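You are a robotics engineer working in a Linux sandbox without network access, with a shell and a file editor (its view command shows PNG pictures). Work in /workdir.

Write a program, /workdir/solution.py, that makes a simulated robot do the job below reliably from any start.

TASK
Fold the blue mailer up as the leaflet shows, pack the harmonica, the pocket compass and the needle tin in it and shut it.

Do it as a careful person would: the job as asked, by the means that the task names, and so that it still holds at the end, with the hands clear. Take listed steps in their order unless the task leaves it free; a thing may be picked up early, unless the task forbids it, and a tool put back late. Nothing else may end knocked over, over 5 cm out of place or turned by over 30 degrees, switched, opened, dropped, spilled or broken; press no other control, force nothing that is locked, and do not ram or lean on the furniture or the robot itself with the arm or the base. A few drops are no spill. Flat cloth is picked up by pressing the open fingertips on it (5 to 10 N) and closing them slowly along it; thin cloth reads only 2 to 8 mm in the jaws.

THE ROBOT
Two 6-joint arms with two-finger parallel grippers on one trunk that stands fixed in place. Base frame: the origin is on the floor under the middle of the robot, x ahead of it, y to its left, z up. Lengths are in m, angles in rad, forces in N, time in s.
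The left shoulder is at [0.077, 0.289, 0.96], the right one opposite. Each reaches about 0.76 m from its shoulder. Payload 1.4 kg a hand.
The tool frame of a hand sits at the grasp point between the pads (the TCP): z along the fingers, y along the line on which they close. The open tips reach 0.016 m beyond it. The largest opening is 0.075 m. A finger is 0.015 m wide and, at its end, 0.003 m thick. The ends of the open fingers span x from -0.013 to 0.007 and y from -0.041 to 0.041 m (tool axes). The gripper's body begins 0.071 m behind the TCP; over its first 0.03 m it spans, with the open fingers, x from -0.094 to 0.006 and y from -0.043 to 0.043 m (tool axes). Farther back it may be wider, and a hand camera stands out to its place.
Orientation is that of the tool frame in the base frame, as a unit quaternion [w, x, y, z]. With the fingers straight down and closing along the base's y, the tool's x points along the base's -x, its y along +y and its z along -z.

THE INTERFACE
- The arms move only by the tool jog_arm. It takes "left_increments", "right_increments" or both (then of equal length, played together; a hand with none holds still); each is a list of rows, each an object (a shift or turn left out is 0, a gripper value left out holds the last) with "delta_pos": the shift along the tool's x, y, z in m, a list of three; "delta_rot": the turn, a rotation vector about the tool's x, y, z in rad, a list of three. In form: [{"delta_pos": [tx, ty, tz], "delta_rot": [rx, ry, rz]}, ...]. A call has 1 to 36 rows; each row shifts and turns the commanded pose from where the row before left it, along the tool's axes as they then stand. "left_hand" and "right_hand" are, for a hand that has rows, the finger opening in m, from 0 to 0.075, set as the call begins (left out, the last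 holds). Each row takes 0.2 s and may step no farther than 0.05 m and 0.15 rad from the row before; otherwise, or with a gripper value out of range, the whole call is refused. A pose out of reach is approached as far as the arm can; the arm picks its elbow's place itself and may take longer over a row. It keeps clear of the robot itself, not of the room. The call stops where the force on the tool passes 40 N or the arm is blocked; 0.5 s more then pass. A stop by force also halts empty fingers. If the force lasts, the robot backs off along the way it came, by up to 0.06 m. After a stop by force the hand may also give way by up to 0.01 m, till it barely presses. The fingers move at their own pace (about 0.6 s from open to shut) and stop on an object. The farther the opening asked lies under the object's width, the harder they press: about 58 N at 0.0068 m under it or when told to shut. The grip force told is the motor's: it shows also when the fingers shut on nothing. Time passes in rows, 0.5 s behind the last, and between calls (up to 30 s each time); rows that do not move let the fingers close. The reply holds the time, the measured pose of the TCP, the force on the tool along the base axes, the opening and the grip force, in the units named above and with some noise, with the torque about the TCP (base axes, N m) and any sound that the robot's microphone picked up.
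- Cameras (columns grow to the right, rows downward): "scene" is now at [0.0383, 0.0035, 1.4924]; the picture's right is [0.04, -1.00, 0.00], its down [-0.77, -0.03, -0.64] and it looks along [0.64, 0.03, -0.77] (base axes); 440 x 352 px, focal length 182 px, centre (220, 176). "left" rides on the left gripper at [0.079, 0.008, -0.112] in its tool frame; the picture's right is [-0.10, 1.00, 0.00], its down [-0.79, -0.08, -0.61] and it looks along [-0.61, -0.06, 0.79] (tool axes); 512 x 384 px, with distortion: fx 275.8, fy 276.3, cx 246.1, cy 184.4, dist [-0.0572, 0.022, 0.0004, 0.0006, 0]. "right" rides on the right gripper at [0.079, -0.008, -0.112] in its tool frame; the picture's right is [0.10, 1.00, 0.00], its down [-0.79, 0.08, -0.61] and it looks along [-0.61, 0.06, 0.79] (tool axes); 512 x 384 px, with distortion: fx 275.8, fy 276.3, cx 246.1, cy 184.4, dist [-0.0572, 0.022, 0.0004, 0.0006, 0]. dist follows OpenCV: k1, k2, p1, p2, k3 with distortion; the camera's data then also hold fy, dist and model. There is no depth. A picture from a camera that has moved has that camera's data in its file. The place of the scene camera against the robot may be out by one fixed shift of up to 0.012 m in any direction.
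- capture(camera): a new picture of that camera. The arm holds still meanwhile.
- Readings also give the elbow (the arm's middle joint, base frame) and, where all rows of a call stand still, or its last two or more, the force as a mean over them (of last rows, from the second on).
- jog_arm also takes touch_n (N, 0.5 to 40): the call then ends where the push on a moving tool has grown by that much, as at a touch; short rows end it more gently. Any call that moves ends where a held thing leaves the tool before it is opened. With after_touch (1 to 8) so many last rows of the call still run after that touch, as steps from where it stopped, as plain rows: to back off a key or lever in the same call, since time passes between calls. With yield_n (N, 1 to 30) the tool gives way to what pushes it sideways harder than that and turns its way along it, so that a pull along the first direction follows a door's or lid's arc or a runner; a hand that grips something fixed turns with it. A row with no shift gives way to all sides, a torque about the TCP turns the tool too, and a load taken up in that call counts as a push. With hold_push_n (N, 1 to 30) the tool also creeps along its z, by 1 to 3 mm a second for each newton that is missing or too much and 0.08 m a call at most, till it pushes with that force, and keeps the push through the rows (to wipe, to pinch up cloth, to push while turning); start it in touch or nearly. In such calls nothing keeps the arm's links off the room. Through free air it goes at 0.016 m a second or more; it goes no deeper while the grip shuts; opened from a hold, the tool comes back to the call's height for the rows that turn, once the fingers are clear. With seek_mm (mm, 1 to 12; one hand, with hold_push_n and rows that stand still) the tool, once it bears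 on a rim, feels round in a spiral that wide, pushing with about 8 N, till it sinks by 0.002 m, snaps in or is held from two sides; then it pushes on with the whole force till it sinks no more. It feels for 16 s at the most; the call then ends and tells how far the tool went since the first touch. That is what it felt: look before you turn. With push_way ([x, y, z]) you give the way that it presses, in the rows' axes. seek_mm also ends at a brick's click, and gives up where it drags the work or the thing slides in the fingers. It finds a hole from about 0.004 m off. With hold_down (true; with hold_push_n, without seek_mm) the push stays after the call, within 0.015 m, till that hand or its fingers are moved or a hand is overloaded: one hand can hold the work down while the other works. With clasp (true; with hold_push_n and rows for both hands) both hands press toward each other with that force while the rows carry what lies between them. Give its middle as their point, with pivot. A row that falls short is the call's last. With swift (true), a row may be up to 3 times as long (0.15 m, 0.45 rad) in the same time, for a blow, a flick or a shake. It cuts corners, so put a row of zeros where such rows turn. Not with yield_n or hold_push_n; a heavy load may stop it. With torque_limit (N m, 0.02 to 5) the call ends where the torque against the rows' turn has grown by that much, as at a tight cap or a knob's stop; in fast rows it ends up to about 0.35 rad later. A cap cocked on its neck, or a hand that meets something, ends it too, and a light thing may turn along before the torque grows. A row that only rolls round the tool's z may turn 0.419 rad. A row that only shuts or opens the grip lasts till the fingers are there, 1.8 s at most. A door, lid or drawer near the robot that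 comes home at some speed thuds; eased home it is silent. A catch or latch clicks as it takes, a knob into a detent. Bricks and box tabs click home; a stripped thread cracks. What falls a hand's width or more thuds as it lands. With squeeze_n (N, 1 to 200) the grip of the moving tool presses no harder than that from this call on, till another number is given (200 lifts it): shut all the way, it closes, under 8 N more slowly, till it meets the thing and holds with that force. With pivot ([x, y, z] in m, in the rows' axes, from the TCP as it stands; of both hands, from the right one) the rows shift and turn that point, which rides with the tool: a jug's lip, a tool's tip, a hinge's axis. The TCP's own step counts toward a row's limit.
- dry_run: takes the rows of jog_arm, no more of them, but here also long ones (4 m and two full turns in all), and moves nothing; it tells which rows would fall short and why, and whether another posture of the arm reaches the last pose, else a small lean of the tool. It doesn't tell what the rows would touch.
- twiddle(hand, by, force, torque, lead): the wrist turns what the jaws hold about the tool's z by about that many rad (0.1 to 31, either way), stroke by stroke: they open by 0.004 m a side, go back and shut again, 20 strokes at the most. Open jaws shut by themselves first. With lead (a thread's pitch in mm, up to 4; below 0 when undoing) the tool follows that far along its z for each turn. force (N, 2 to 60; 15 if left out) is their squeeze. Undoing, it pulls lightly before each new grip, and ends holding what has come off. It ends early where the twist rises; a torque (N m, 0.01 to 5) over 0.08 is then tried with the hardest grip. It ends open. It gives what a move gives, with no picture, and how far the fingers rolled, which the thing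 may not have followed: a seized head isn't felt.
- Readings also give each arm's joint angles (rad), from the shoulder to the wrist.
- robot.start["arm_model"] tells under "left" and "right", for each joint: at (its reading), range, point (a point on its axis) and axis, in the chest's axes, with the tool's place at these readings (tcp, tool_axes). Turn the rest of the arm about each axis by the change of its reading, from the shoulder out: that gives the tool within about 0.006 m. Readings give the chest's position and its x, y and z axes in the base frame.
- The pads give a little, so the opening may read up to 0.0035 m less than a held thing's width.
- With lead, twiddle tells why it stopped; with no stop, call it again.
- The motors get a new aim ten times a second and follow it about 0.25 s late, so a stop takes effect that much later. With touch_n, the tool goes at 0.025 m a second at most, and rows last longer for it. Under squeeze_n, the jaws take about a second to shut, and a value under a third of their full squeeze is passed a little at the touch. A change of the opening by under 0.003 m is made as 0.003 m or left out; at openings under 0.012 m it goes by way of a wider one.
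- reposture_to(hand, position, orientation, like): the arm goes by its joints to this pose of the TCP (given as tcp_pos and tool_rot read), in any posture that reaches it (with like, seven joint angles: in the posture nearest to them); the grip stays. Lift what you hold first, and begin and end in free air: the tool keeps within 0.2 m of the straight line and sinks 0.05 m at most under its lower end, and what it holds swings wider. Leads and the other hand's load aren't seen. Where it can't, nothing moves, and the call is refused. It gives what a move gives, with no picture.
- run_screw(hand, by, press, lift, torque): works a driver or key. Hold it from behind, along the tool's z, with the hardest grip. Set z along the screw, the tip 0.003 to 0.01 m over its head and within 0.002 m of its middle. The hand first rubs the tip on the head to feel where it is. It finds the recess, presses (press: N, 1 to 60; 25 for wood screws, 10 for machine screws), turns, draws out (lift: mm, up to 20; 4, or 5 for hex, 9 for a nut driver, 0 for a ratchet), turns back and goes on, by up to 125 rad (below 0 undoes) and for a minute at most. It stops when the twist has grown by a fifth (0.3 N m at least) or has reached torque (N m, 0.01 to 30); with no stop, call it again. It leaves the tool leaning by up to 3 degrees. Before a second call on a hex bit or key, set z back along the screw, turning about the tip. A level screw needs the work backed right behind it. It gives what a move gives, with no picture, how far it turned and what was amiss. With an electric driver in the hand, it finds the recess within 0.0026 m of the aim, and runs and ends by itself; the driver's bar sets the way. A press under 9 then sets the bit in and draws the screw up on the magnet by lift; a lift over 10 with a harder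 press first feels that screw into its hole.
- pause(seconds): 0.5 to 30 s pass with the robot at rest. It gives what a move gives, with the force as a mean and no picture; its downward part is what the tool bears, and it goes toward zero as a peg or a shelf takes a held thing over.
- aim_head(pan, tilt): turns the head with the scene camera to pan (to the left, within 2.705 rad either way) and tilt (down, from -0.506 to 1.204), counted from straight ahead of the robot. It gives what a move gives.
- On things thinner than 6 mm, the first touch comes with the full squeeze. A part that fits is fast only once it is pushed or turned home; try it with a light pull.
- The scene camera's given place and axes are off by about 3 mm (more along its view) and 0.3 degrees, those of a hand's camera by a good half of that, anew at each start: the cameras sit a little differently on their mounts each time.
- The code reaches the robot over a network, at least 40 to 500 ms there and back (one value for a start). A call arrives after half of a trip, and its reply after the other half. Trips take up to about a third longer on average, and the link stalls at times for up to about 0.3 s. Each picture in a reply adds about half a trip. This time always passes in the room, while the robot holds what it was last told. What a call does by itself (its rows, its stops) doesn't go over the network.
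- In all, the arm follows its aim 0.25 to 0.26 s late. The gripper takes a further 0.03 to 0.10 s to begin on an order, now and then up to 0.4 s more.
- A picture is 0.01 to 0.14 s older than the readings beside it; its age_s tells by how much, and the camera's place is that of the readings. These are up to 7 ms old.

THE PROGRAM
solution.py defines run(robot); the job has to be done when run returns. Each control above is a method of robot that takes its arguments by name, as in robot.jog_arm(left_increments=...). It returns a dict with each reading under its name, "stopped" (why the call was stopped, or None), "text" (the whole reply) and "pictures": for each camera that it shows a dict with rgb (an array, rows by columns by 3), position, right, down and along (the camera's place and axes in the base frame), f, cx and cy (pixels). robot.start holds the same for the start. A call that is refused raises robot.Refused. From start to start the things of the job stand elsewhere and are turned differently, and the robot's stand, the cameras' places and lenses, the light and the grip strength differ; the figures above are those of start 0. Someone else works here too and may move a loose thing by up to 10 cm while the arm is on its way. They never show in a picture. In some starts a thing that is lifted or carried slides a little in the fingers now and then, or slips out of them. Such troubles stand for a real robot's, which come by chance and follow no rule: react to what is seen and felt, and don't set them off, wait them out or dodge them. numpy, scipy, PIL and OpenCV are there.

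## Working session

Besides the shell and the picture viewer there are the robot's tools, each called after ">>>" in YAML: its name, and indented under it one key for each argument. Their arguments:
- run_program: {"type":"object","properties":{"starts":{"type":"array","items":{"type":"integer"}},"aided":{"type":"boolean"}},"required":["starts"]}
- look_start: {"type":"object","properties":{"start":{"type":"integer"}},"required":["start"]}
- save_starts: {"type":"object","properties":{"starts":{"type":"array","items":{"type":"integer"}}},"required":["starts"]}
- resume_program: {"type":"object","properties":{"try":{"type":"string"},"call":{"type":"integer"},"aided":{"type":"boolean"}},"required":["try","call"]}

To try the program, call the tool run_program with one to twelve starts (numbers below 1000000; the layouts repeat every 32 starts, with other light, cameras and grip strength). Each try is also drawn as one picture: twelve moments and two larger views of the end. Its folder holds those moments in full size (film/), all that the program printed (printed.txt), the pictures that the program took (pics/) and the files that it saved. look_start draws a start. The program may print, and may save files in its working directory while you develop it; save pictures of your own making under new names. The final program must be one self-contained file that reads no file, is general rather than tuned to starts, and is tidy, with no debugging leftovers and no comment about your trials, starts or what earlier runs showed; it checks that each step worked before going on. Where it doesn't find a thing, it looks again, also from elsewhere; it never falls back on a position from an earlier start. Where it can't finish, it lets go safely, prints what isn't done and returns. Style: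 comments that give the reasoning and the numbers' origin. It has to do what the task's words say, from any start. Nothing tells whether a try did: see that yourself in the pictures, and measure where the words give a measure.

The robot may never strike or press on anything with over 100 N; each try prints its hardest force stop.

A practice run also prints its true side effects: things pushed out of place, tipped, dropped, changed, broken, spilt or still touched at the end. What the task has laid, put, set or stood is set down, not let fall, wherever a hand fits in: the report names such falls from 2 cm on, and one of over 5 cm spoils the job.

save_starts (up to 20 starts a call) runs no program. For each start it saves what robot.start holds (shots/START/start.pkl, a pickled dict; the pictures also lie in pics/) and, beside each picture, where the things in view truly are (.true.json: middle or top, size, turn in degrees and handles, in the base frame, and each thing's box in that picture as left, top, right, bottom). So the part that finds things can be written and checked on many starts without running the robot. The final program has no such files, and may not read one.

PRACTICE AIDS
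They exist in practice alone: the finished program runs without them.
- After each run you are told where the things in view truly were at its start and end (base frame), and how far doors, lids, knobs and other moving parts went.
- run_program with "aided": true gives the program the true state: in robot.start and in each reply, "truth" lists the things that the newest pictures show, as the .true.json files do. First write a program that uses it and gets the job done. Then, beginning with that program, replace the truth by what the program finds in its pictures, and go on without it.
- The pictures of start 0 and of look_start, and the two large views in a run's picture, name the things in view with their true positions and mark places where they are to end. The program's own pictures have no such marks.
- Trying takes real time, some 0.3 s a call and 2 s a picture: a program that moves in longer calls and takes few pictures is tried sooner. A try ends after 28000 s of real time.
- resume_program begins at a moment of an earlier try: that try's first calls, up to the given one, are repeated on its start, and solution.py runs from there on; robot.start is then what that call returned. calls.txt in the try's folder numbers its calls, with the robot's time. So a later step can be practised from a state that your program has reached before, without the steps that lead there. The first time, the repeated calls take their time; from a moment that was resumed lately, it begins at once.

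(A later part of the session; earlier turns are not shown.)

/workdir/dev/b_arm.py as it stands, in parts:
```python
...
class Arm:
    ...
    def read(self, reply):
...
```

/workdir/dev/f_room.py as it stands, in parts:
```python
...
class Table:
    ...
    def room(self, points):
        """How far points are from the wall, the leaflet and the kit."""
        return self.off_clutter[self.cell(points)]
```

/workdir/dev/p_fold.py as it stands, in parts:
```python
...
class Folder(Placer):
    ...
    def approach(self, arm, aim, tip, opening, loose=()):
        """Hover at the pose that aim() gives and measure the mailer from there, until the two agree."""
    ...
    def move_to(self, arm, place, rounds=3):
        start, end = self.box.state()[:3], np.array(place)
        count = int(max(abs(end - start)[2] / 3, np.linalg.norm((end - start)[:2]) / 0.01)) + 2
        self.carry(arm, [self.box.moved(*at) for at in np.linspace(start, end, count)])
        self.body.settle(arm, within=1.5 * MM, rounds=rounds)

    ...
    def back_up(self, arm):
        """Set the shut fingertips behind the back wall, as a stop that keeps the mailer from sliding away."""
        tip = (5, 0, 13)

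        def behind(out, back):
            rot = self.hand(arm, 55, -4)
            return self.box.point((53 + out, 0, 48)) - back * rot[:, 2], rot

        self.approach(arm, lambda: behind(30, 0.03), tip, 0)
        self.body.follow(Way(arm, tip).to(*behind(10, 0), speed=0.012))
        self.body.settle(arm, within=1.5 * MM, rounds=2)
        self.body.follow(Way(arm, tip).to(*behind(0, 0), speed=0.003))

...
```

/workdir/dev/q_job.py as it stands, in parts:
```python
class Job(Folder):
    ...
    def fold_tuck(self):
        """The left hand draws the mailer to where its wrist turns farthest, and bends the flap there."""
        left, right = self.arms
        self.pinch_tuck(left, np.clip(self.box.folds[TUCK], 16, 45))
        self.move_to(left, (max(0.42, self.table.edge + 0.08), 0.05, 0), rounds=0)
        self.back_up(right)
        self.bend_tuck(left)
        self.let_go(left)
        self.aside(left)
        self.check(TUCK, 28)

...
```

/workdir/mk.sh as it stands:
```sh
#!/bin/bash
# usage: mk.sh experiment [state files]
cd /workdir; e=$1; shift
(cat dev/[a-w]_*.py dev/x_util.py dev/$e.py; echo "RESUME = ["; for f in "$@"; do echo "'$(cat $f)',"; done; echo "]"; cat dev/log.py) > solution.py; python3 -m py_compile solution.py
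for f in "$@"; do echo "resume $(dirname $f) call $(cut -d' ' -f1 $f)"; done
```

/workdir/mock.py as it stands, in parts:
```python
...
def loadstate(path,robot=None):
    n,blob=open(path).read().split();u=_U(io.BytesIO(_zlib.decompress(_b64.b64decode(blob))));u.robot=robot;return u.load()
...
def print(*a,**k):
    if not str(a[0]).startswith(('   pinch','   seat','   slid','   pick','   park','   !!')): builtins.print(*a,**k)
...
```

```bash
cd /workdir; cat dev/x_util.py dev/e1.py dev/log.py; cat mock.py; cat q4.py; cat nt.sh
```

```text
import sys as _sys
np.set_printoptions(precision=1,suppress=True,linewidth=200)
SHOW=();VERBOSE=False;KEEP=True;WATCHING=None;_kept=[0]
def C(a): return np.cos(a*DEG)
def S(a): return np.sin(a*DEG)
def caller(skip=2,n=2):
    f=_sys._getframe(skip);who=[]
    while f and len(who)<n and f.f_code.co_name not in('main','run'):
        if f.f_code.co_name not in('approach','fold_of','<lambda>','measure','bend','steer','follow','rest','steps','dry','step','row'): who.append(f.f_code.co_name)
        f=f.f_back
    return '<'.join(who)
def show(arm,tag='',M=None):
    p,R=arm.pose(tip=arm.tip);Q=M.frame()[0].T if M else np.eye(3);lag=arm.lag()
    print(tag,arm.hand[0],'at',M.local(p) if M else p*1000,'lag',Q@lag[:3]*1000,Q@lag[3:]/DEG,'push',Q@arm.push[:3],'F',Q@arm.force,'gap %.1f'%(arm.gap*1000))
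def short(k): return ''.join(w[0] for w in k.split())
def tfolds(): return {t['name'][12:]:t['now'] for t in ROBOT.truth.values() if 'now' in t and t['name'].startswith('blue mailer ')}
def ang(*names):
    T={short(k):v for k,v in tfolds().items()}
    return ' '.join('%s=%.0f'%(n,T[n]) for n in (names or T) if n in T and (names or abs(T[n])>2))
def tmailer(M):
    m=ROBOT.truth['blue mailer']
    y=(m['yaw']+90-M.yaw+90)%180-90+M.yaw
    return Mailer(m['centre'][0],m['centre'][1],y,{**M.folds,**tfolds()})
def overlay(view,M,name=None,k=2):
    im=cv2.resize(view.rgb[:,:,::-1].copy(),None,fx=k,fy=k,interpolation=cv2.INTER_CUBIC)
    for n,p in PANELS.items():
        e=np.roll(p.outline,-1,axis=0)
        rim=np.concatenate([np.linspace(a,b,6,endpoint=False) for a,b in zip(p.outline,e)])
        px=view.project(M.point(rim+UP*CARD/2,n))
        cv2.polylines(im,[np.round((np.clip(px,-3e3,3e3)+.5)*k*8-4).astype(np.int32)],True,(0,255,255),1,cv2.LINE_AA,3)
    if view.marks is not None:
        for p in view.marks[2]: cv2.circle(im,tuple(np.round((p+.5)*k*8-4).astype(int).tolist()),10,(0,0,255),-1,cv2.LINE_AA,3)
    if view.camera.arm: im=im[::-1,::-1].copy()
    if name: cv2.imwrite(name,im)
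    return im
def note(*a):
    with open('notes.txt','a') as o: print(ROBOT.n,*a,file=o)
def MEASURED(J,views,prior,doubts,misfit):
    M=J.box
    if not ROBOT.truth:
        note('M',caller(),'%.0f %.0f %.1f'%(M.x*1e3,M.y*1e3,M.yaw),' '.join('%s=%.0f'%(short(k),v) for k,v in M.folds.items() if abs(v)>3),'misfit %.2f'%misfit)
        if KEEP: keep('m%04d'%ROBOT.n,dict(views=views,prior=prior,doubts=doubts,est=M,truth=None,who=caller()))
        return
    T=tmailer(M);off=getattr(J,'off',np.zeros(2));T=T.moved(T.x+off[0],T.y+off[1],T.yaw)
    e=M.state()-T.state();p=prior.state()-T.state()
    note('M',caller(),'err %.0f %.0f %.1f (prior %.0f %.0f %.1f)'%(e[0]*1e3,e[1]*1e3,e[2],p[0]*1e3,p[1]*1e3,p[2]),
         ' '.join('%s=%.0f%s'%(short(k),T.folds[k],'(%+.0f)'%d if abs(d)>2.5 else '') for k,d in zip(CREASES,e[3:]) if abs(T.folds[k])>3 or abs(d)>2.5),'misfit %.2f'%misfit)
    if KEEP: keep('m%04d'%ROBOT.n,dict(views=views,prior=prior,doubts=doubts,est=M,truth=T,who=caller()))
def WATCH(J,tracks,first):
    if not WATCHING or not any(w in caller(2,4) for w in WATCHING): return
    arm=list(tracks)[0].arm;J.look(arm);Q=J.box.frame()[0].T
    note('  w',first,ang(*SHOW),'box',(J.box.local(tmailer(J.box).point((0,0,0))+np.r_[J.off,0])[:2]).round(),'%.1f'%(ROBOT.truth['blue mailer']['centre'][2]*1e3-741),*['| at %s push %s lag %s'%(J.box.local(f.arm.pose(tip=f.arm.tip)[0]).round().astype(int),Q@f.arm.push[:3],(Q@f.arm.lag()[:3]*1e3).round().astype(int)) for f in tracks])
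NAMES='take_stock lay_out start_front fold_back fold_front right_ears left_ears right_side left_side harmonica compass tin left_wing right_wing tuck shut'.split()
def steps(J,last=None):
    for i,(text,*step) in list(enumerate(J.steps()))[getattr(J,'done',0):]:
        name=NAMES[i];note('=====',name)
        J.insist(*step);J.done=i+1
        checkpoint(J,name)
        if name==last: break
def TROUBLED(e):
    t='%d trouble: %s @ %s'%(ROBOT.n,e,'<'.join('%s:%d'%(f.name,f.lineno) for f in _tb.extract_tb(e.__traceback__)[:0:-1]));note(t)
    import builtins;builtins.print(t[:150])
def IN_HAND(J,thing,view,score,ahead,pos,way):
    t=''
    if thing.name in ROBOT.truth: t='true %.1f z %.1f tilt %s'%((tthing(J,thing)[0]-pos[:2])@way[:2]*1e3,(ROBOT.truth[thing.name]['centre'][2]-pos[2])*1e3,ROBOT.truth[thing.name].get('tilt'))
    note('H',thing.name,'%.2f %.1f'%(score,ahead*1e3),t)
def IN_BOX(J,thing,view,score,seen,yaw):
    t=''
    if thing.name in ROBOT.truth: t='true %s'%tmailer(J.box).local(np.array(ROBOT.truth[thing.name]['centre']))
    note('B',thing.name,'%.2f'%score,J.box.local(np.r_[seen,TABLE])[:2],yaw,t)
    if KEEP: keep('b%04d'%ROBOT.n,dict(view=view,box=J.box,name=thing.name))
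CHEAT=False;Job.attempt=0
def tthing(J,thing):
    t=ROBOT.truth[thing.name];pos=np.array(t['centre'][:2])+getattr(J,'off',0)
    if thing.round: return pos-0.003*rot_z(t['yaw']+90)[:2,0],wrap(t['yaw']+90)
    return pos,(t['yaw']+90)%180-90
_spot,_find=Packer.spot,Packer.find_things
def _spot2(J,arm,thing):
    J.before=thing.pos,thing.yaw;_spot(J,arm,thing)
    if thing.round and thing.pos is not None and thing.name in ROBOT.truth: note('   loop err',wrap(thing.yaw-tthing(J,thing)[1]))
def _find2(J,things,views,tints):
    _find(J,things,views,tints)
    if ROBOT.truth:
        if not hasattr(J,'off'): J.off=np.array([J.box.x,J.box.y])-ROBOT.truth['blue mailer']['centre'][:2];note('off',J.off*1e3)
        note('F',*[(short(t.name),None if t.pos is None else ((t.pos-tthing(J,t)[0])*1e3).round()) for t in things if t.name in ROBOT.truth])
    if KEEP: keep('f%04d'%ROBOT.n,dict(views=views,box=J.box,truth={t.name:tthing(J,t) for t in things if t.name in ROBOT.truth}))
    if CHEAT and ROBOT.truth:
        for t in things: t.pos,t.yaw=tthing(J,t)
Packer.spot,Packer.find_things=_spot2,_find2
def SPOTTED(J,thing,view,score,pos,yaw):
    T=tthing(J,thing) if thing.name in ROBOT.truth else None
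    note('S',thing.name,'%.2f'%score,*(((pos-T[0])*1e3,0 if thing.round else round((yaw-T[1]+90)%180-90)) if T else (pos*1e3,yaw)))
    if KEEP: keep('s%04d'%ROBOT.n,dict(view=view,box=J.box,name=thing.name,before=J.before,truth=T))
SHOW=('fw','bw','l','tf','llw','rlw')
_rest=Body.rest
def rest(s,*a,**k):
    _rest(s,*a,**k)
    if caller(2,1)=='seat' and ROBOT.truth:
        h=a[0].hand[0];JJ.look(a[0]);A=a[0];Q=JJ.box.frame()[0].T
        note('  r',k,' '.join('%s=%.1f'%(short(n),v) for n,v in tfolds().items() if short(n) in('fw','bw',*(h+x for x in('ow','wt','iw')))),'grip',A.grip,'gap %.1f'%(A.gap*1e3),JJ.box.local(A.pose(tip=np.array((4,0,15))*MM)[0]),'lean %.1f'%(np.arcsin((Q@A.pose()[1][:,1])[2])/DEG*A.side),'F',Q@A.force)
Body.rest=rest
def main(J):
    global JJ,WATCHING;JJ=J
    WATCHING=['close_lid','bend_tuck'] if ROBOT.start.get('truth') else None
    steps(J)

import pickle as _pickle, base64 as _b64, zlib as _zlib, traceback as _tb
class Logged:
    """dev only: counts calls"""
    def __init__(s, robot, n=0):
        s.r = robot; s.start = robot.start; s.Refused = robot.Refused; s.n = n; s.last = robot.start; s.truth = {}
    def __getattr__(s, n):
        if n.startswith('__'): raise AttributeError(n)
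        f = getattr(s.r, n)
        def g(**k):
            s.n += 1
            r = f(**k); s.last = r
            for t in r.get('truth', []): s.truth[t['name']] = t
            if 'left_ft_force' in r:
                import sys
                f_ = sys._getframe(1); who = []
                while f_ and len(who) < 12:
                    if f_.f_code.co_name not in ('send', 'follow', 'run', '<genexpr>'): who.append('%s:%d' % (f_.f_code.co_name, f_.f_lineno))
                    if f_.f_code.co_name in ('main', 'work'): break
                    f_ = f_.f_back
                with open('log.txt', 'a') as o:
                    o.write('%d %.1f %s%s L%s %.1f R%s %.1f %s\n' % (s.n, r['t'], 'l' * ('left_increments' in k), 'r' * ('right_increments' in k), np.round(r['left_ft_force']).astype(int), r['left_finger_gap'] * 1e3,
                            np.round(r['right_ft_force']).astype(int), r['right_finger_gap'] * 1e3, '<'.join(who[:3])))
            return r
        return g
def _dump(o):
    if isinstance(o, (Arm, Body, Camera, Mailer, Chain, Job)) or type(o).__name__ in ('Thing',):
        return o
class _P(_pickle.Pickler):
    def persistent_id(s, o):
        if isinstance(o, Logged): return 'robot'
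        if isinstance(o, type) and globals().get(o.__name__) is o and o.__module__ == __name__: return 'cls:' + o.__name__
class _U(_pickle.Unpickler):
    def persistent_load(s, k):
        return s.robot if k == 'robot' else globals()[k[4:]]
def checkpoint(job, name):
    import io
    job.body.reply = None
    f = io.BytesIO(); _P(f).dump(job)
    n = job.body.robot.n
    open('state_%s.txt' % name, 'w').write('%d %s' % (n, _b64.b64encode(_zlib.compress(f.getvalue())).decode()))
    note('== checkpoint', name, 't', job.body.robot.last.get('t'))
def keep(name,obj):
    import io
    f=io.BytesIO();_P(f).dump(obj);open(name+'.pk','wb').write(f.getvalue())
def load(path):
    import io
    u=_U(io.BytesIO(open(path,'rb').read()));u.robot=None;return u.load()
def _gs(s):
    d={k:v for k,v in s.__dict__.items() if k not in('blueness','cardness','tints')};d['rgb']=cv2.imencode('.png',s.rgb)[1];d['hidden']=cv2.imencode('.png',s.hidden)[1];return d
def _ss(s,d):
    s.__dict__.update(d);s.rgb=cv2.imdecode(d['rgb'],1)
    if 'hidden' in d: s.hidden=cv2.imdecode(d['hidden'],0)
View.__getstate__=_gs;View.__setstate__=_ss
def run(robot):
    import io
    if RESUME:
        raw, tries = robot, []
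        for entry in RESUME:
            n, blob = entry.split()
            robot = Logged(raw, int(n))
            u = _U(io.BytesIO(_zlib.decompress(_b64.b64decode(blob)))); u.robot = robot
            job = u.load()
            tries.append((sum(np.linalg.norm(a.read_pos - raw.start[a.hand + '_tcp_pos']) for a in job.arms) if 'left_tcp_pos' in raw.start else 0, job, robot))
        _, job, robot = min(tries, key=lambda t: t[0])
    else:
        robot = Logged(robot); job = Job(robot)
    global ROBOT; ROBOT = robot
    global print
    import builtins;_print=builtins.print
    def print(*a,file=None,**k):
        if file is None: note(*a)
        else: _print(*a,file=file,**k)
    try: main(job)
    except Trouble as e:
        t='TROUBLE %s @ %s'%(e,'<'.join('%s:%d'%(f.name,f.lineno) for f in _tb.extract_tb(e.__traceback__)[:1:-1]));note(t);_print(t)
    else: _print('all steps done')
# kinematic dry run of the whole job from a saved state: python3 mock.py runs/X/state_name.txt ...
exec(open('/workdir/lib.py').read())
import io,time,sys,traceback,builtins
def loadstate(path,robot=None):
    n,blob=open(path).read().split();u=_U(io.BytesIO(_zlib.decompress(_b64.b64decode(blob))));u.robot=robot;return u.load()
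class Mock:
    truth={};n=0;last={};rows=0;tree=None
    def pause(s,**k): pass
STAT={}
def worst(kind,v):
    k=(kind,caller(4,2));STAT[k]=min(STAT.get(k,9e9),v)
_row=Arm.row
def row(a):
    r=_row(a);J=ROBOT.job
    worst('limit '+a.hand[0],np.minimum(a.q_aim-a.chain.low,a.chain.high-a.q_aim).min()/DEG)
    b=a.balls(a.q_told);worst('plate '+a.hand[0],Worker.gaps(NONE,b).min()*1e3)
    o=J.body.other(a);worst('hands told',room_between(b,o.balls(o.q_told))*1e3)
    b=a.balls();worst('hands',room_between(b,o.balls())*1e3)
    if ROBOT.tree is None: ROBOT.tree=cKDTree(J.table.cloud)
    worst('room '+a.hand[0],(ROBOT.tree.query(b[:,:3])[0]-b[:,3]).min()*1e3)
    worst('lag '+a.hand[0],-np.linalg.norm(a.pose(a.q_told)[0]-a.pose(a.q_aim)[0])*1e3)
    return r
Arm.row=row;NONE=cKDTree(np.zeros((1,3)))
LIM={'limit':2.7,'plate':4,'hands':20,'room':12,'lag':-155}
def report():
    for (kind,who),v in STAT.items():
        if v<LIM[kind.split()[0]]: print('     !',kind,'%.0f'%v,who)
    STAT.clear()
def send(body,rows,openings=None,**k):
    ROBOT.n+=1;ROBOT.rows+=len(next(iter(rows.values())))
    for a,o in (openings or {}).items(): a.opening=a.gap=float(o)
    for a in rows: a.q=a.q_aim.copy()
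    if k.get("squeeze_n",200)<15: body.heard='click'
Body.send=send
Body.settle=lambda s,*a,**k:None
Job.measure=lambda s,*a,**k:None
Job.spot=lambda s,*a:True
Job.offset=lambda s,*a:0.0
Job.in_box=lambda s,*a:True
Job.holds=lambda s,*a:True
_close=Folder.close_on
def close_on(s,arm,name):
    try: _close(s,arm,name)
    except Trouble:
        pos, rot = arm.pose(arm.q_aim, np.array(TIP) * MM)
        s.held = name, s.box.local(pos, name), s.box.frame(name)[0].T @ rot
Job.close_on=close_on
def print(*a,**k):
    if not str(a[0]).startswith(('   pinch','   seat','   slid','   pick','   park','   !!')): builtins.print(*a,**k)
def dry(J,first=None,last=None):
    global ROBOT;ROBOT=J.robot=J.body.robot=Mock();ROBOT.job=J
    for name,(_,_,f,*a) in list(zip(NAMES,J.steps()))[J.done:]:
        t=time.time();n=ROBOT.n
        try: f(*a)
        except Trouble as e:
            report();print('TROUBLE',name,e,'<'.join('%s:%d'%(f.name,f.lineno) for f in traceback.extract_tb(e.__traceback__)[:0:-1]));return False
        report()
        if VERB: print('==',name,ROBOT.n-n,'calls %.1fs'%(time.time()-t))
        if name==last: break
    return True
VERB=False
if __name__=='__main__':
    for p in sys.argv[1:]:
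        print('####',p);J=loadstate(p);J.choose_places() if J.done==1 else 0;dry(J)
exec(open('mock.py').read().split("if __name__")[0])
for f in open('lay.txt').read().split():
    J=loadstate(f);t=J.table;arm=J.right;tree=cKDTree(t.cloud);out=[]
    for x in (max(0.42,t.edge+0.08),0.40):
      J.box=Mailer(x,0.05,0,{FRONT:90,BACK:90})
      for lean,pitch,o,back in ((55,-4,30,.03),(55,-4,15,.03),(55,-4,0,0)):
        rot=J.hand(arm,lean,pitch);pos=J.box.point((53+o,0,48))-back*rot[:,2]
        b=arm.balls(arm.posture(pos,rot,np.array((5,0,13))*MM),0);d,i=tree.query(b[:,:3]);d=d-b[:,3];k=d.argmin()
        out.append('%3.0f'%(d[k]*1e3))
    print(f[5:16],'edge %.3f'%t.edge,*out,'ball',k,(b[k]*1e3).round(),'obst',(t.cloud[i[k]]*1e3).round())
#!/bin/bash
# usage: nt.sh run from to [width]
sed -n "/===== $2/,/===== ${3:-zzz}/p" runs/$1/notes.txt | sed -E 's/ (lfe|lbe|rfe|rbe|low|lwt|liw|row|rwt|riw)=(8[5-9]|9[0-4])(\([-+][0-9]\))?//g' | cut -c1-${4:-170}
```

```bash
cd /workdir; python3 - <<'E'
import re
p='dev/p_fold.py';s=open(p).read()
s=s.replace("self.approach(arm, lambda: behind(30, 0.03), tip, 0)","self.approach(arm, lambda: behind(18, 0.03), tip, 0)")
open(p,'w').write(s)
p='dev/q_job.py';s=open(p).read()
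s=s.replace("""        self.move_to(left, (max(0.42, self.table.edge + 0.08), 0.05, 0), rounds=0)
""","""        x = np.clip(0.42 + self.table.room((0.42, 0.0)) - 0.225, 0.40, 0.42)   # the right wrist needs room before the leaflet
        self.move_to(left, (x, 0.05, 0), rounds=0)
""")
open(p,'w').write(s)
E
cat lib.py; ./mk.sh e1
cat > q5.py <<'E'
exec(open('mock.py').read().split("if __name__")[0])
for f in open('lay.txt').read().split():
    J=loadstate(f);t=J.table;print(f[5:16],'edge %.3f room %.3f %.3f'%(t.edge,t.room((0.42,0.0)),t.room((0.42,-0.05))),J.lengthwise)
E
python3 q5.py
```

```text
import glob
_src=''.join(open(f).read() for f in sorted(glob.glob('/workdir/dev/[a-w]_*.py')))+open('/workdir/dev/x_util.py').read()+open('/workdir/dev/log.py').read()
exec(compile(_src,'lib','exec'))
076_start32 edge 0.280 room 0.305 0.300 (0.42, np.float64(-0.0325), 0.0)
076_start33 edge 0.250 room 0.300 0.300 (0.42, np.float64(0.05), 0.0)
078_start34 edge 0.240 room 0.295 0.295 (0.42, np.float64(0.03250000000000003), 0.0)
076_start35 edge 0.285 room 0.320 0.315 (0.42, np.float64(0.017500000000000043), 0.0)
083_start36 edge 0.185 room 0.210 0.210 (0.42, np.float64(-0.06), 0.0)
078_start37 edge 0.235 room 0.285 0.285 (0.42, np.float64(-0.06), 0.0)
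076_start38 edge 0.285 room 0.336 0.335 (0.42, np.float64(-0.0325), 0.0)
083_start39 edge 0.235 room 0.275 0.265 (0.42, np.float64(-0.06), 0.0)
083_start40 edge 0.235 room 0.255 0.263 (0.42, np.float64(0.025000000000000022), 0.0)
078_start41 edge 0.235 room 0.223 0.212 (0.42, np.float64(0.05), 0.0)
083_start42 edge 0.240 room 0.280 0.280 (0.42, np.float64(0.012500000000000039), 0.0)
083_start43 edge 0.240 room 0.260 0.260 (0.42, np.float64(-0.06), 0.0)
078_start44 edge 0.335 room 0.378 0.375 (np.float64(0.43499999999999994), np.float64(-0.032499999999999946), 0.0)
078_start45 edge 0.290 room 0.315 0.311 (0.42, np.float64(0.05), 0.0)
083_start46 edge 0.335 room 0.350 0.340 (np.float64(0.43499999999999994), np.float64(-0.02499999999999994), 0.0)
078_start47 edge 0.240 room 0.269 0.273 (0.42, np.float64(-0.03), 0.0)
078_start48 edge 0.245 room 0.285 0.285 (0.42, np.float64(0.025000000000000022), 0.0)
083_start49 edge 0.285 room 0.285 0.271 (0.42, np.float64(-0.0325), 0.0)
083_start50 edge 0.340 room 0.365 0.358 (np.float64(0.43999999999999995), np.float64(-0.029999999999999943), 0.0)
083_start51 edge 0.240 room 0.262 0.255 (0.42, np.float64(-0.017499999999999932), 0.0)
078_start52 edge 0.290 room 0.310 0.304 (0.42, np.float64(-0.029999999999999943), 0.0)
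083_start53 edge 0.245 room 0.275 0.275 (0.42, np.float64(-0.06), 0.0)
078_start54 edge 0.330 room 0.369 0.362 (np.float64(0.42999999999999994), np.float64(-0.0325), 0.0)
083_start55 edge 0.290 room 0.318 0.323 (0.42, np.float64(-0.06), 0.0)
078_start56 edge 0.290 room 0.328 0.325 (0.42, np.float64(-0.024800000000000016), 0.0)
078_start57 edge 0.335 room 0.355 0.367 (np.float64(0.43499999999999994), np.float64(-0.06), 0.0)
083_start58 edge 0.190 room 0.220 0.225 (0.42, np.float64(-0.05750000000000002), 0.0)
078_start60 edge 0.290 room 0.345 0.345 (0.42, np.float64(-0.06), 0.0)
```

```bash
cd /workdir; python3 - <<'E'
p='dev/q_job.py';s=open(p).read()
s=s.replace("""np.clip(0.42 + self.table.room((0.42, 0.0)) - 0.225, 0.40, 0.42)   # the right wrist needs room before the leaflet""","""np.clip(0.42 + self.table.room((0.42, -0.05)) - 0.24, 0.40, 0.42)   # the right wrist needs 0.24 m up to the leaflet""")
open(p,'w').write(s)
E
./mk.sh e1; time (cat lay.txt | xargs -P2 -n1 python3 mock.py > mock_all.txt 2>&1); grep -v "plate l" mock_all.txt | cut -c1-170 | head -80
```

```text
#### runs/076_start32/state_lay_out.txt
   lid height 65.9
#### runs/076_start33/state_lay_out.txt
     ! lag r -163 hold<start_flap
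     ! room r 6 pick<pack
   lid height 65.9
#### runs/076_start35/state_lay_out.txt
     ! lag r -162 hold<start_flap
   lid height 65.9
#### runs/078_start34/state_lay_out.txt
     ! lag r -160 hold<start_flap
     ! room l 8 travel<pick
     ! room l 8 pick<pack
   lid height 65.9
#### runs/078_start37/state_lay_out.txt
   lid height 65.9
#### runs/083_start36/state_lay_out.txt
   lid height 65.9
#### runs/076_start38/state_lay_out.txt
   lid height 65.9
#### runs/083_start39/state_lay_out.txt
   lid height 65.9
#### runs/083_start40/state_lay_out.txt
     ! lag r -156 hold<start_flap
   lid height 65.9
#### runs/078_start41/state_lay_out.txt
   lid height 65.9
#### runs/083_start43/state_lay_out.txt
   lid height 65.9
#### runs/083_start42/state_lay_out.txt
   lid height 65.9
#### runs/078_start44/state_lay_out.txt
   lid height 65.9
#### runs/078_start45/state_lay_out.txt
     ! room l 6 pick<park
   lid height 65.9
#### runs/083_start46/state_lay_out.txt
   lid height 65.9
#### runs/078_start47/state_lay_out.txt
   lid height 65.9
#### runs/078_start48/state_lay_out.txt
     ! lag r -159 hold<start_flap
   lid height 65.9
#### runs/083_start49/state_lay_out.txt
   lid height 65.9
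#### runs/083_start50/state_lay_out.txt
   lid height 65.9
#### runs/083_start51/state_lay_out.txt
   lid height 65.9
#### runs/078_start52/state_lay_out.txt
   lid height 65.9
#### runs/083_start53/state_lay_out.txt
   lid height 65.9
#### runs/078_start54/state_lay_out.txt
   lid height 65.9
#### runs/083_start55/state_lay_out.txt
   lid height 65.9
#### runs/078_start56/state_lay_out.txt
   lid height 65.9
#### runs/078_start57/state_lay_out.txt
   lid height 65.9
#### runs/083_start58/state_lay_out.txt
   lid height 65.9
#### runs/078_start60/state_lay_out.txt
   lid height 65.9
real	2m22.548s
user	4m36.393s
sys	0m1.175s
```

>>> run_program:
  starts: [59,61,62,63,68,73,90,78,71,74,81,85]
  aided: true

```text
start 59: the program ran to its end; ended at 2021 s after 1470 calls; force stops 0; side effects: none; picture: runs/084_start59/film.png
truly, at the start (base frame, m): blue mailer middle [0.366, -0.03, 0.741], turned -98.0 degrees; harmonica middle [0.444, -0.217, 0.748], turned 4.0 degrees; blue mailer inside top [0.37, -0.031, 0.743], turned -98.0 degrees; pocket compass middle [0.554, -0.281, 0.748], turned -153.0 degrees; needle tin middle [0.38, 0.274, 0.748], turned 84.0 degrees; blue mailer left front ear middle [0.3, 0.088, 0.741], turned to -0.0 degrees (shut 90.0, open 0.0); blue mailer left wall top middle [0.387, 0.123, 0.741], turned to -0.0 degrees (shut 90.0, open 0.0); blue mailer left outer wall middle [0.383, 0.089, 0.741], turned to -0.0 degrees (shut 90.0, open 0.0); blue mailer left inner wall middle [0.392, 0.157, 0.741], turned to -0.0 degrees (shut 90.0, open 0.0); blue mailer front wall middle [0.284, -0.019, 0.741], turned to 0.0 degrees (shut 90.0, open 0.0); blue mailer left back ear middle [0.462, 0.065, 0.741], turned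 to 0.0 degrees (shut 90.0, open 0.0); blue mailer right front ear middle [0.27, -0.125, 0.741], turned to -0.0 degrees (shut 90.0, open 0.0); blue mailer right outer wall middle [0.349, -0.149, 0.741], turned to -0.0 degrees (shut 90.0, open 0.0); blue mailer right wall top middle [0.344, -0.184, 0.741], turned to -0.0 degrees (shut 90.0, open 0.0); blue mailer right inner wall middle [0.339, -0.217, 0.741], turned to -0.0 degrees (shut 90.0, open 0.0); blue mailer back wall middle [0.448, -0.042, 0.741], turned to -0.0 degrees (shut 90.0, open 0.0)
truly, at the end (base frame, m): copper shield can middle [0.355, -0.52, 0.773], turned -90.0 degrees; blue mailer left wall top middle [0.414, 0.13, 0.804], turned to 93.3 degrees (shut 90.0, open 0.0); blue mailer left outer wall middle [0.414, 0.133, 0.773], turned to 89.6 degrees (shut 90.0, open 0.0); blue mailer left inner wall middle [0.414, 0.126, 0.773], turned to 86.0 degrees (shut 90.0, open 0.0); blue mailer left lid wing middle [0.415, 0.117, 0.78], turned to 102.6 degrees (shut 90.0, open 0.0); silvered amplifier tube middle [0.477, -0.532, 0.79], turned -90.0 degrees; copper shield can middle [0.355, -0.61, 0.773], turned -90.0 degrees; blue mailer lid middle [0.412, 0.045, 0.802], turned to 91.5 degrees (shut 90.0, open 0.0); silvered amplifier tube middle [0.543, -0.499, 0.79], turned -90.0 degrees; blue mailer front wall middle [0.359, 0.046, 0.773], turned to 89.2 degrees (shut 90.0, open 0.0); blue mailer tuck flap middle [0.362, 0.046, 0.772], turned to 88.1 degrees (shut 90.0, open 0.0); blue mailer right wall top middle [0.409, -0.04, 0.804], turned to 92.3 degrees (shut 90.0, open 0.0); blue mailer right outer wall middle [0.409, -0.044, 0.773], turned to 89.6 degrees (shut 90.0, open 0.0); amber detector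 tube middle [0.477, -0.598, 0.79], turned -90.0 degrees; blue mailer right inner wall middle [0.409, -0.036, 0.774], turned to 87.0 degrees (shut 90.0, open 0.0); blue mailer right lid wing middle [0.411, -0.027, 0.78], turned to 101.7 degrees (shut 90.0, open 0.0)
truly, parts that move: blue mailer left front ear turns from 90 (shut) to 0 (open) degrees: -0 at the start, -27.9 to 149.9 on the way, 89.4 at the end; blue mailer left wall top turns from 90 (shut) to 0 (open) degrees: -0 at the start, -0 to 99.7 on the way, 93.3 at the end; blue mailer left outer wall turns from 90 (shut) to 0 (open) degrees: -0 at the start, -0 to 90.4 on the way, 89.6 at the end; blue mailer left inner wall turns from 90 (shut) to 0 (open) degrees: -0 at the start, -0.1 to 109.9 on the way, 86 at the end; blue mailer front wall turns from 90 (shut) to 0 (open) degrees: 0 at the start, 0 to 147.1 on the way, 89.2 at the end; blue mailer left back ear turns from 90 (shut) to 0 (open) degrees: 0 at the start, -27.9 to 149.2 on the way, 89.5 at the end; blue mailer right front ear turns from 90 (shut) to 0 (open) degrees: -0 at the start, -27.9 to 145.7 on the way, 89.4 at the end; blue mailer right outer wall turns from 90 (shut) to 0 (open) degrees: -0 at the start, -0 to 90.4 on the way, 89.6 at the end
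136 trouble: stopped in row 1 (left hand): the held thing left the tool; the commanded pose is now the measured one @ follow:383<rest:392<rest:2264<se
1075 trouble: stopped in row 10 (right hand): the held thing left the tool; the commanded pose is now the measured one @ follow:383<travel:1112<pack:1
all steps done

start 61: the program ran to its end; ended at 2082 s after 1525 calls; force stops 1, the hardest at 40 N; side effects: none; picture: runs/084_start61/film.png
truly, at the start (base frame, m): blue mailer middle [0.443, 0.099, 0.741], turned -130.0 degrees; harmonica middle [0.403, -0.124, 0.748], turned -30.0 degrees; blue mailer inside top [0.446, 0.097, 0.743], turned -130.0 degrees; pocket compass middle [0.377, -0.277, 0.748], turned 119.0 degrees; needle tin middle [0.457, 0.321, 0.748], turned -63.0 degrees; blue mailer front wall middle [0.38, 0.152, 0.741], turned to 0.0 degrees (shut 90.0, open 0.0); blue mailer right inner wall middle [0.322, -0.046, 0.741], turned to -0.0 degrees (shut 90.0, open 0.0); blue mailer right wall top middle [0.344, -0.02, 0.741], turned to -0.0 degrees (shut 90.0, open 0.0); blue mailer left front ear middle [0.449, 0.234, 0.741], turned to -0.0 degrees (shut 90.0, open 0.0); blue mailer right outer wall middle [0.366, 0.007, 0.741], turned to -0.0 degrees (shut 90.0, open 0.0); blue mailer right front ear middle [0.312, 0.069, 0.741], turned to -0.0 degrees (shut 90.0, open 0.0); blue mailer right back ear middle [0.437, -0.036, 0.741], turned to 0.0 degrees (shut 90.0, open 0.0); blue mailer left outer wall middle [0.52, 0.192, 0.741], turned to -0.0 degrees (shut 90.0, open 0.0); blue mailer right lid wing middle [0.505, -0.083, 0.741], turned to 0.0 degrees (shut 90.0, open 0.0); blue mailer left wall top middle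 [0.542, 0.218, 0.741], turned to -0.0 degrees (shut 90.0, open 0.0); blue mailer back wall middle [0.507, 0.046, 0.741], turned to -0.0 degrees (shut 90.0, open 0.0)
truly, at the end (base frame, m): blue mailer left wall top middle [0.415, 0.134, 0.804], turned to 92.0 degrees (shut 90.0, open 0.0); copper shield can middle [0.355, -0.52, 0.773], turned -90.0 degrees; blue mailer left outer wall middle [0.416, 0.138, 0.773], turned to 89.6 degrees (shut 90.0, open 0.0); blue mailer left inner wall middle [0.415, 0.131, 0.774], turned to 87.4 degrees (shut 90.0, open 0.0); blue mailer left lid wing middle [0.416, 0.121, 0.78], turned to 102.9 degrees (shut 90.0, open 0.0); silvered amplifier tube middle [0.477, -0.532, 0.79], turned -90.0 degrees; blue mailer front wall middle [0.358, 0.053, 0.773], turned to 89.2 degrees (shut 90.0, open 0.0); blue mailer lid middle [0.41, 0.049, 0.802], turned to 91.5 degrees (shut 90.0, open 0.0); blue mailer tuck flap middle [0.361, 0.053, 0.772], turned to 88.1 degrees (shut 90.0, open 0.0); copper shield can middle [0.355, -0.61, 0.773], turned -90.0 degrees; silvered amplifier tube middle [0.543, -0.499, 0.79], turned -90.0 degrees; blue mailer right wall top middle [0.403, -0.036, 0.804], turned to 92.4 degrees (shut 90.0, open 0.0); blue mailer right outer wall middle [0.403, -0.039, 0.773], turned to 89.6 degrees (shut 90.0, open 0.0); amber detector tube middle [0.477, -0.598, 0.79], turned -90.0 degrees; blue mailer right inner wall middle [0.404, -0.032, 0.774], turned to 86.9 degrees (shut 90.0, open 0.0); blue mailer back wall middle [0.46, 0.046, 0.773], turned to 91.2 degrees (shut 90.0, open 0.0)
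truly, parts that move: blue mailer front wall turns from 90 (shut) to 0 (open) degrees: 0 at the start, 0 to 145.8 on the way, 89.2 at the end; blue mailer right inner wall turns from 90 (shut) to 0 (open) degrees: -0 at the start, -0 to 111.6 on the way, 86.9 at the end; blue mailer right wall top turns from 90 (shut) to 0 (open) degrees: -0 at the start, -0.2 to 99.5 on the way, 92.4 at the end; blue mailer left front ear turns from 90 (shut) to 0 (open) degrees: -0 at the start, -25.9 to 146.8 on the way, 89.4 at the end; blue mailer right outer wall turns from 90 (shut) to 0 (open) degrees: -0 at the start, -0 to 90.4 on the way, 89.6 at the end; blue mailer right front ear turns from 90 (shut) to 0 (open) degrees: -0 at the start, -25.9 to 145.6 on the way, 89.4 at the end; blue mailer right back ear turns from 90 (shut) to 0 (open) degrees: 0 at the start, -27.9 to 143.5 on the way, 89.4 at the end; blue mailer left outer wall turns from 90 (shut) to 0 (open) degrees: -0 at the start, -0.7 to 90.4 on the way, 89.6 at the end
1401 trouble: the tuck flap does not pass the front wall @ close_lid:1959<shut:2109
all steps done

start 62: the program ran to its end; ended at 1918 s after 1554 calls; force stops 0; side effects: none; picture: runs/084_start62/film.png
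truly, at the start (base frame, m): blue mailer middle [0.475, -0.051, 0.741], turned -101.0 degrees; harmonica middle [0.522, -0.274, 0.748], turned 100.0 degrees; blue mailer inside top [0.479, -0.052, 0.743], turned -101.0 degrees; pocket compass middle [0.364, -0.402, 0.748], turned -140.0 degrees; needle tin middle [0.598, 0.272, 0.748], turned 118.0 degrees; blue mailer right front ear middle [0.374, -0.14, 0.741], turned to -0.0 degrees (shut 90.0, open 0.0); blue mailer left front ear middle [0.417, 0.071, 0.741], turned to -0.0 degrees (shut 90.0, open 0.0); blue mailer front wall middle [0.394, -0.034, 0.741], turned to 0.0 degrees (shut 90.0, open 0.0); blue mailer right wall top middle [0.445, -0.203, 0.741], turned to -0.0 degrees (shut 90.0, open 0.0); blue mailer right inner wall middle [0.438, -0.236, 0.741], turned to -0.0 degrees (shut 90.0, open 0.0); blue mailer right outer wall middle [0.452, -0.168, 0.741], turned to -0.0 degrees (shut 90.0, open 0.0); blue mailer left outer wall middle [0.499, 0.067, 0.741], turned to -0.0 degrees (shut 90.0, open 0.0); blue mailer left wall top middle [0.506, 0.101, 0.741], turned to -0.0 degrees (shut 90.0, open 0.0); blue mailer right back ear middle [0.534, -0.172, 0.741], turned to 0.0 degrees (shut 90.0, open 0.0); blue mailer left inner wall middle [0.513, 0.134, 0.741], turned to -0.0 degrees (shut 90.0, open 0.0); blue mailer back wall middle [0.557, -0.067, 0.741], turned to -0.0 degrees (shut 90.0, open 0.0)
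truly, at the end (base frame, m): blue mailer left wall top middle [0.41, 0.128, 0.804], turned to 91.2 degrees (shut 90.0, open 0.0); blue mailer left outer wall middle [0.41, 0.131, 0.773], turned to 89.6 degrees (shut 90.0, open 0.0); blue mailer left inner wall middle [0.41, 0.124, 0.774], turned to 88.2 degrees (shut 90.0, open 0.0); blue mailer left lid wing middle [0.411, 0.116, 0.779], turned to 99.5 degrees (shut 90.0, open 0.0); blue mailer right wall top middle [0.401, -0.042, 0.804], turned to 92.1 degrees (shut 90.0, open 0.0); blue mailer front wall middle [0.354, 0.046, 0.773], turned to 89.2 degrees (shut 90.0, open 0.0); blue mailer lid middle [0.406, 0.043, 0.802], turned to 91.5 degrees (shut 90.0, open 0.0); blue mailer tuck flap middle [0.357, 0.046, 0.772], turned to 88.1 degrees (shut 90.0, open 0.0); blue mailer right outer wall middle [0.401, -0.045, 0.773], turned to 89.6 degrees (shut 90.0, open 0.0); blue mailer right inner wall middle [0.401, -0.038, 0.774], turned to 87.2 degrees (shut 90.0, open 0.0); blue mailer right lid wing middle [0.403, -0.03, 0.78], turned to 100.4 degrees (shut 90.0, open 0.0); copper shield can middle [0.405, -0.62, 0.773], turned -90.0 degrees; blue mailer back wall middle [0.456, 0.04, 0.773], turned to 91.2 degrees (shut 90.0, open 0.0); silvered amplifier tube middle [0.527, -0.632, 0.79], turned -90.0 degrees; copper shield can middle [0.405, -0.71, 0.773], turned -90.0 degrees
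truly, parts that move: blue mailer right front ear turns from 90 (shut) to 0 (open) degrees: -0 at the start, -12 to 144.6 on the way, 89.4 at the end; blue mailer left front ear turns from 90 (shut) to 0 (open) degrees: -0 at the start, -12 to 149 on the way, 89.4 at the end; blue mailer front wall turns from 90 (shut) to 0 (open) degrees: 0 at the start, 0 to 140.7 on the way, 89.2 at the end; blue mailer right wall top turns from 90 (shut) to 0 (open) degrees: -0 at the start, -0 to 97.3 on the way, 92.1 at the end; blue mailer right inner wall turns from 90 (shut) to 0 (open) degrees: -0 at the start, -0.1 to 111.8 on the way, 87.2 at the end; blue mailer right outer wall turns from 90 (shut) to 0 (open) degrees: -0 at the start, -0 to 90.4 on the way, 89.6 at the end; blue mailer left outer wall turns from 90 (shut) to 0 (open) degrees: -0 at the start, -0 to 90.4 on the way, 89.6 at the end; blue mailer left wall top turns from 90 (shut) to 0 (open) degrees: -0 at the start, -0 to 99.7 on the way, 91.2 at the end
671 trouble: an arm could not follow its path @ send:347<follow:374<travel:1112<approach:1575<push_flap:1825<fold_ears:2040
1434 trouble: the tuck flap does not pass the front wall @ close_lid:1959<shut:2109
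all steps done

start 63: the program ran to its end; ended at 1776 s after 1592 calls; force stops 0; side effects: none; picture: runs/084_start63/film.png
truly, at the start (base frame, m): blue mailer middle [0.4, 0.094, 0.741], turned -42.0 degrees; harmonica middle [0.25, -0.187, 0.748], turned 60.0 degrees; blue mailer inside top [0.402, 0.097, 0.743], turned -42.0 degrees; pocket compass middle [0.405, -0.269, 0.748], turned 145.0 degrees; needle tin middle [0.352, 0.325, 0.748], turned 23.0 degrees; blue mailer left back ear middle [0.374, 0.227, 0.741], turned to 0.0 degrees (shut 90.0, open 0.0); blue mailer left outer wall middle [0.311, 0.175, 0.741], turned to -0.0 degrees (shut 90.0, open 0.0); blue mailer left lid wing middle [0.435, 0.283, 0.741], turned to 0.0 degrees (shut 90.0, open 0.0); blue mailer left wall top middle [0.285, 0.198, 0.741], turned to -0.0 degrees (shut 90.0, open 0.0); blue mailer left inner wall middle [0.259, 0.221, 0.741], turned to -0.0 degrees (shut 90.0, open 0.0); blue mailer back wall middle [0.455, 0.156, 0.741], turned to -0.0 degrees (shut 90.0, open 0.0); blue mailer lid middle [0.51, 0.216, 0.741], turned to -0.0 degrees (shut 90.0, open 0.0); blue mailer left front ear middle [0.265, 0.106, 0.741], turned to -0.0 degrees (shut 90.0, open 0.0); blue mailer front wall middle [0.344, 0.033, 0.741], turned to 0.0 degrees (shut 90.0, open 0.0); blue mailer tuck flap middle [0.562, 0.274, 0.741], turned to -0.0 degrees (shut 90.0, open 0.0); blue mailer right back ear middle [0.534, 0.083, 0.741], turned to 0.0 degrees (shut 90.0, open 0.0)
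truly, at the end (base frame, m): blue mailer middle [0.386, 0.045, 0.741], turned -93.0 degrees; needle tin middle [0.376, 0.073, 0.751], turned -2.0 degrees; copper shield can middle [0.305, -0.52, 0.773], turned -90.0 degrees; blue mailer left wall top middle [0.39, 0.13, 0.804], turned to 92.7 degrees (shut 90.0, open 0.0); blue mailer left lid wing middle [0.386, 0.118, 0.814], turned to 100.2 degrees (shut 90.0, open 0.0); blue mailer left front ear middle [0.362, 0.131, 0.771], turned to 89.5 degrees (shut 90.0, open 0.0); blue mailer left outer wall middle [0.39, 0.133, 0.773], turned to 89.6 degrees (shut 90.0, open 0.0); blue mailer left inner wall middle [0.39, 0.126, 0.774], turned to 86.7 degrees (shut 90.0, open 0.0); silvered amplifier tube middle [0.427, -0.532, 0.79], turned -90.0 degrees; blue mailer tuck flap middle [0.327, 0.047, 0.856], turned to 44.7 degrees (shut 90.0, open 0.0); silvered amplifier tube middle [0.493, -0.499, 0.79], turned -90.0 degrees; blue mailer lid middle [0.395, 0.044, 0.833], turned to 54.4 degrees (shut 90.0, open 0.0); copper shield can middle [0.305, -0.61, 0.773], turned -90.0 degrees; blue mailer right wall top middle [0.382, -0.041, 0.804], turned to 92.1 degrees (shut 90.0, open 0.0); blue mailer front wall middle [0.335, 0.047, 0.773], turned to 90.7 degrees (shut 90.0, open 0.0); amber detector tube middle [0.427, -0.598, 0.79], turned -90.0 degrees
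truly, parts that move: blue mailer left back ear turns from 90 (shut) to 0 (open) degrees: 0 at the start, -35.3 to 138.2 on the way, 89.4 at the end; blue mailer left outer wall turns from 90 (shut) to 0 (open) degrees: -0 at the start, -0.4 to 90.4 on the way, 89.6 at the end; blue mailer left lid wing turns from 90 (shut) to 0 (open) degrees: 0 at the start, 0 to 169.2 on the way, 100.2 at the end; blue mailer left wall top turns from 90 (shut) to 0 (open) degrees: -0 at the start, -0.1 to 99.6 on the way, 92.7 at the end; blue mailer left inner wall turns from 90 (shut) to 0 (open) degrees: -0 at the start, -0.1 to 111.5 on the way, 86.7 at the end; blue mailer back wall turns from 90 (shut) to 0 (open) degrees: -0 at the start, -0.1 to 148.7 on the way, 91.1 at the end; blue mailer lid turns from 90 (shut) to 0 (open) degrees: -0 at the start, -25.1 to 88.1 on the way, 54.4 at the end; blue mailer left front ear turns from 90 (shut) to 0 (open) degrees: -0 at the start, -20.5 to 148.7 on the way, 89.5 at the end
1289 trouble: the tuck flap does not pass the front wall @ close_lid:1959<shut:2109
1380 trouble: the tuck flap does not pass the front wall @ close_lid:1959<shut:2109
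1487 trouble: the tuck flap does not pass the front wall @ close_lid:1959<shut:2109
1583 trouble: the tuck flap does not pass the front wall @ close_lid:1959<shut:2109
TROUBLE the tuck flap does not pass the front wall @ insist:2166<steps:2224

start 68: the program ran to its end; ended at 2099 s after 1352 calls; force stops 0; side effects: none; picture: runs/084_start68/film.png
truly, at the start (base frame, m): blue mailer middle [0.323, -0.031, 0.741], turned -105.0 degrees; harmonica middle [0.415, -0.311, 0.748], turned -53.0 degrees; blue mailer inside top [0.326, -0.032, 0.743], turned -105.0 degrees; pocket compass middle [0.562, -0.34, 0.748], turned -72.0 degrees; needle tin middle [0.265, 0.284, 0.748], turned 21.0 degrees; blue mailer right back ear middle [0.372, -0.156, 0.741], turned to 0.0 degrees (shut 90.0, open 0.0); blue mailer right wall top middle [0.281, -0.18, 0.741], turned to -0.0 degrees (shut 90.0, open 0.0); blue mailer right inner wall middle [0.272, -0.213, 0.741], turned to -0.0 degrees (shut 90.0, open 0.0); blue mailer right outer wall middle [0.291, -0.147, 0.741], turned to -0.0 degrees (shut 90.0, open 0.0); blue mailer right lid wing middle [0.454, -0.171, 0.741], turned to 0.0 degrees (shut 90.0, open 0.0); blue mailer left front ear middle [0.273, 0.095, 0.741], turned to -0.0 degrees (shut 90.0, open 0.0); blue mailer right front ear middle [0.215, -0.113, 0.741], turned to -0.0 degrees (shut 90.0, open 0.0); blue mailer back wall middle [0.403, -0.053, 0.741], turned to -0.0 degrees (shut 90.0, open 0.0); blue mailer front wall middle [0.243, -0.009, 0.741], turned to 0.0 degrees (shut 90.0, open 0.0); blue mailer left outer wall middle [0.355, 0.085, 0.741], turned to -0.0 degrees (shut 90.0, open 0.0); blue mailer lid middle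 [0.481, -0.075, 0.741], turned to -0.0 degrees (shut 90.0, open 0.0)
truly, at the end (base frame, m): blue mailer left wall top middle [0.402, 0.135, 0.804], turned to 92.8 degrees (shut 90.0, open 0.0); blue mailer left outer wall middle [0.402, 0.138, 0.773], turned to 89.6 degrees (shut 90.0, open 0.0); blue mailer left inner wall middle [0.402, 0.131, 0.774], turned to 86.5 degrees (shut 90.0, open 0.0); blue mailer left lid wing middle [0.403, 0.121, 0.78], turned to 102.6 degrees (shut 90.0, open 0.0); blue mailer lid middle [0.402, 0.049, 0.802], turned to 91.5 degrees (shut 90.0, open 0.0); blue mailer front wall middle [0.35, 0.049, 0.773], turned to 89.2 degrees (shut 90.0, open 0.0); blue mailer tuck flap middle [0.353, 0.049, 0.772], turned to 88.1 degrees (shut 90.0, open 0.0); copper shield can middle [0.305, -0.62, 0.773], turned -90.0 degrees; blue mailer right wall top middle [0.401, -0.036, 0.804], turned to 92.7 degrees (shut 90.0, open 0.0); blue mailer right outer wall middle [0.401, -0.039, 0.773], turned to 89.6 degrees (shut 90.0, open 0.0); blue mailer right inner wall middle [0.401, -0.032, 0.774], turned to 86.7 degrees (shut 90.0, open 0.0); silvered amplifier tube middle [0.427, -0.632, 0.79], turned -90.0 degrees; blue mailer right lid wing middle [0.403, -0.027, 0.779], turned to 92.1 degrees (shut 90.0, open 0.0); silvered amplifier tube middle [0.493, -0.599, 0.79], turned -90.0 degrees; blue mailer back wall middle [0.452, 0.049, 0.773], turned to 91.2 degrees (shut 90.0, open 0.0); silvered amplifier tube middle [0.493, -0.665, 0.79], turned -90.0 degrees
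truly, parts that move: blue mailer right back ear turns from 90 (shut) to 0 (open) degrees: 0 at the start, -27 to 146.4 on the way, 89.4 at the end; blue mailer right wall top turns from 90 (shut) to 0 (open) degrees: -0 at the start, -0 to 99.6 on the way, 92.7 at the end; blue mailer right inner wall turns from 90 (shut) to 0 (open) degrees: -0 at the start, -0.1 to 110.4 on the way, 86.7 at the end; blue mailer right outer wall turns from 90 (shut) to 0 (open) degrees: -0 at the start, -0.1 to 90.4 on the way, 89.6 at the end; blue mailer right lid wing turns from 90 (shut) to 0 (open) degrees: 0 at the start, -0.2 to 154.3 on the way, 92.1 at the end; blue mailer left front ear turns from 90 (shut) to 0 (open) degrees: -0 at the start, -28.7 to 147.5 on the way, 89.4 at the end; blue mailer right front ear turns from 90 (shut) to 0 (open) degrees: -0 at the start, -28.7 to 144.8 on the way, 89.4 at the end; blue mailer back wall turns from 90 (shut) to 0 (open) degrees: -0 at the start, -0.1 to 146.1 on the way, 91.2 at the end
all steps done

start 73: the program ran to its end; ended at 2124 s after 1624 calls; force stops 0; side effects: none; picture: runs/084_start73/film.png
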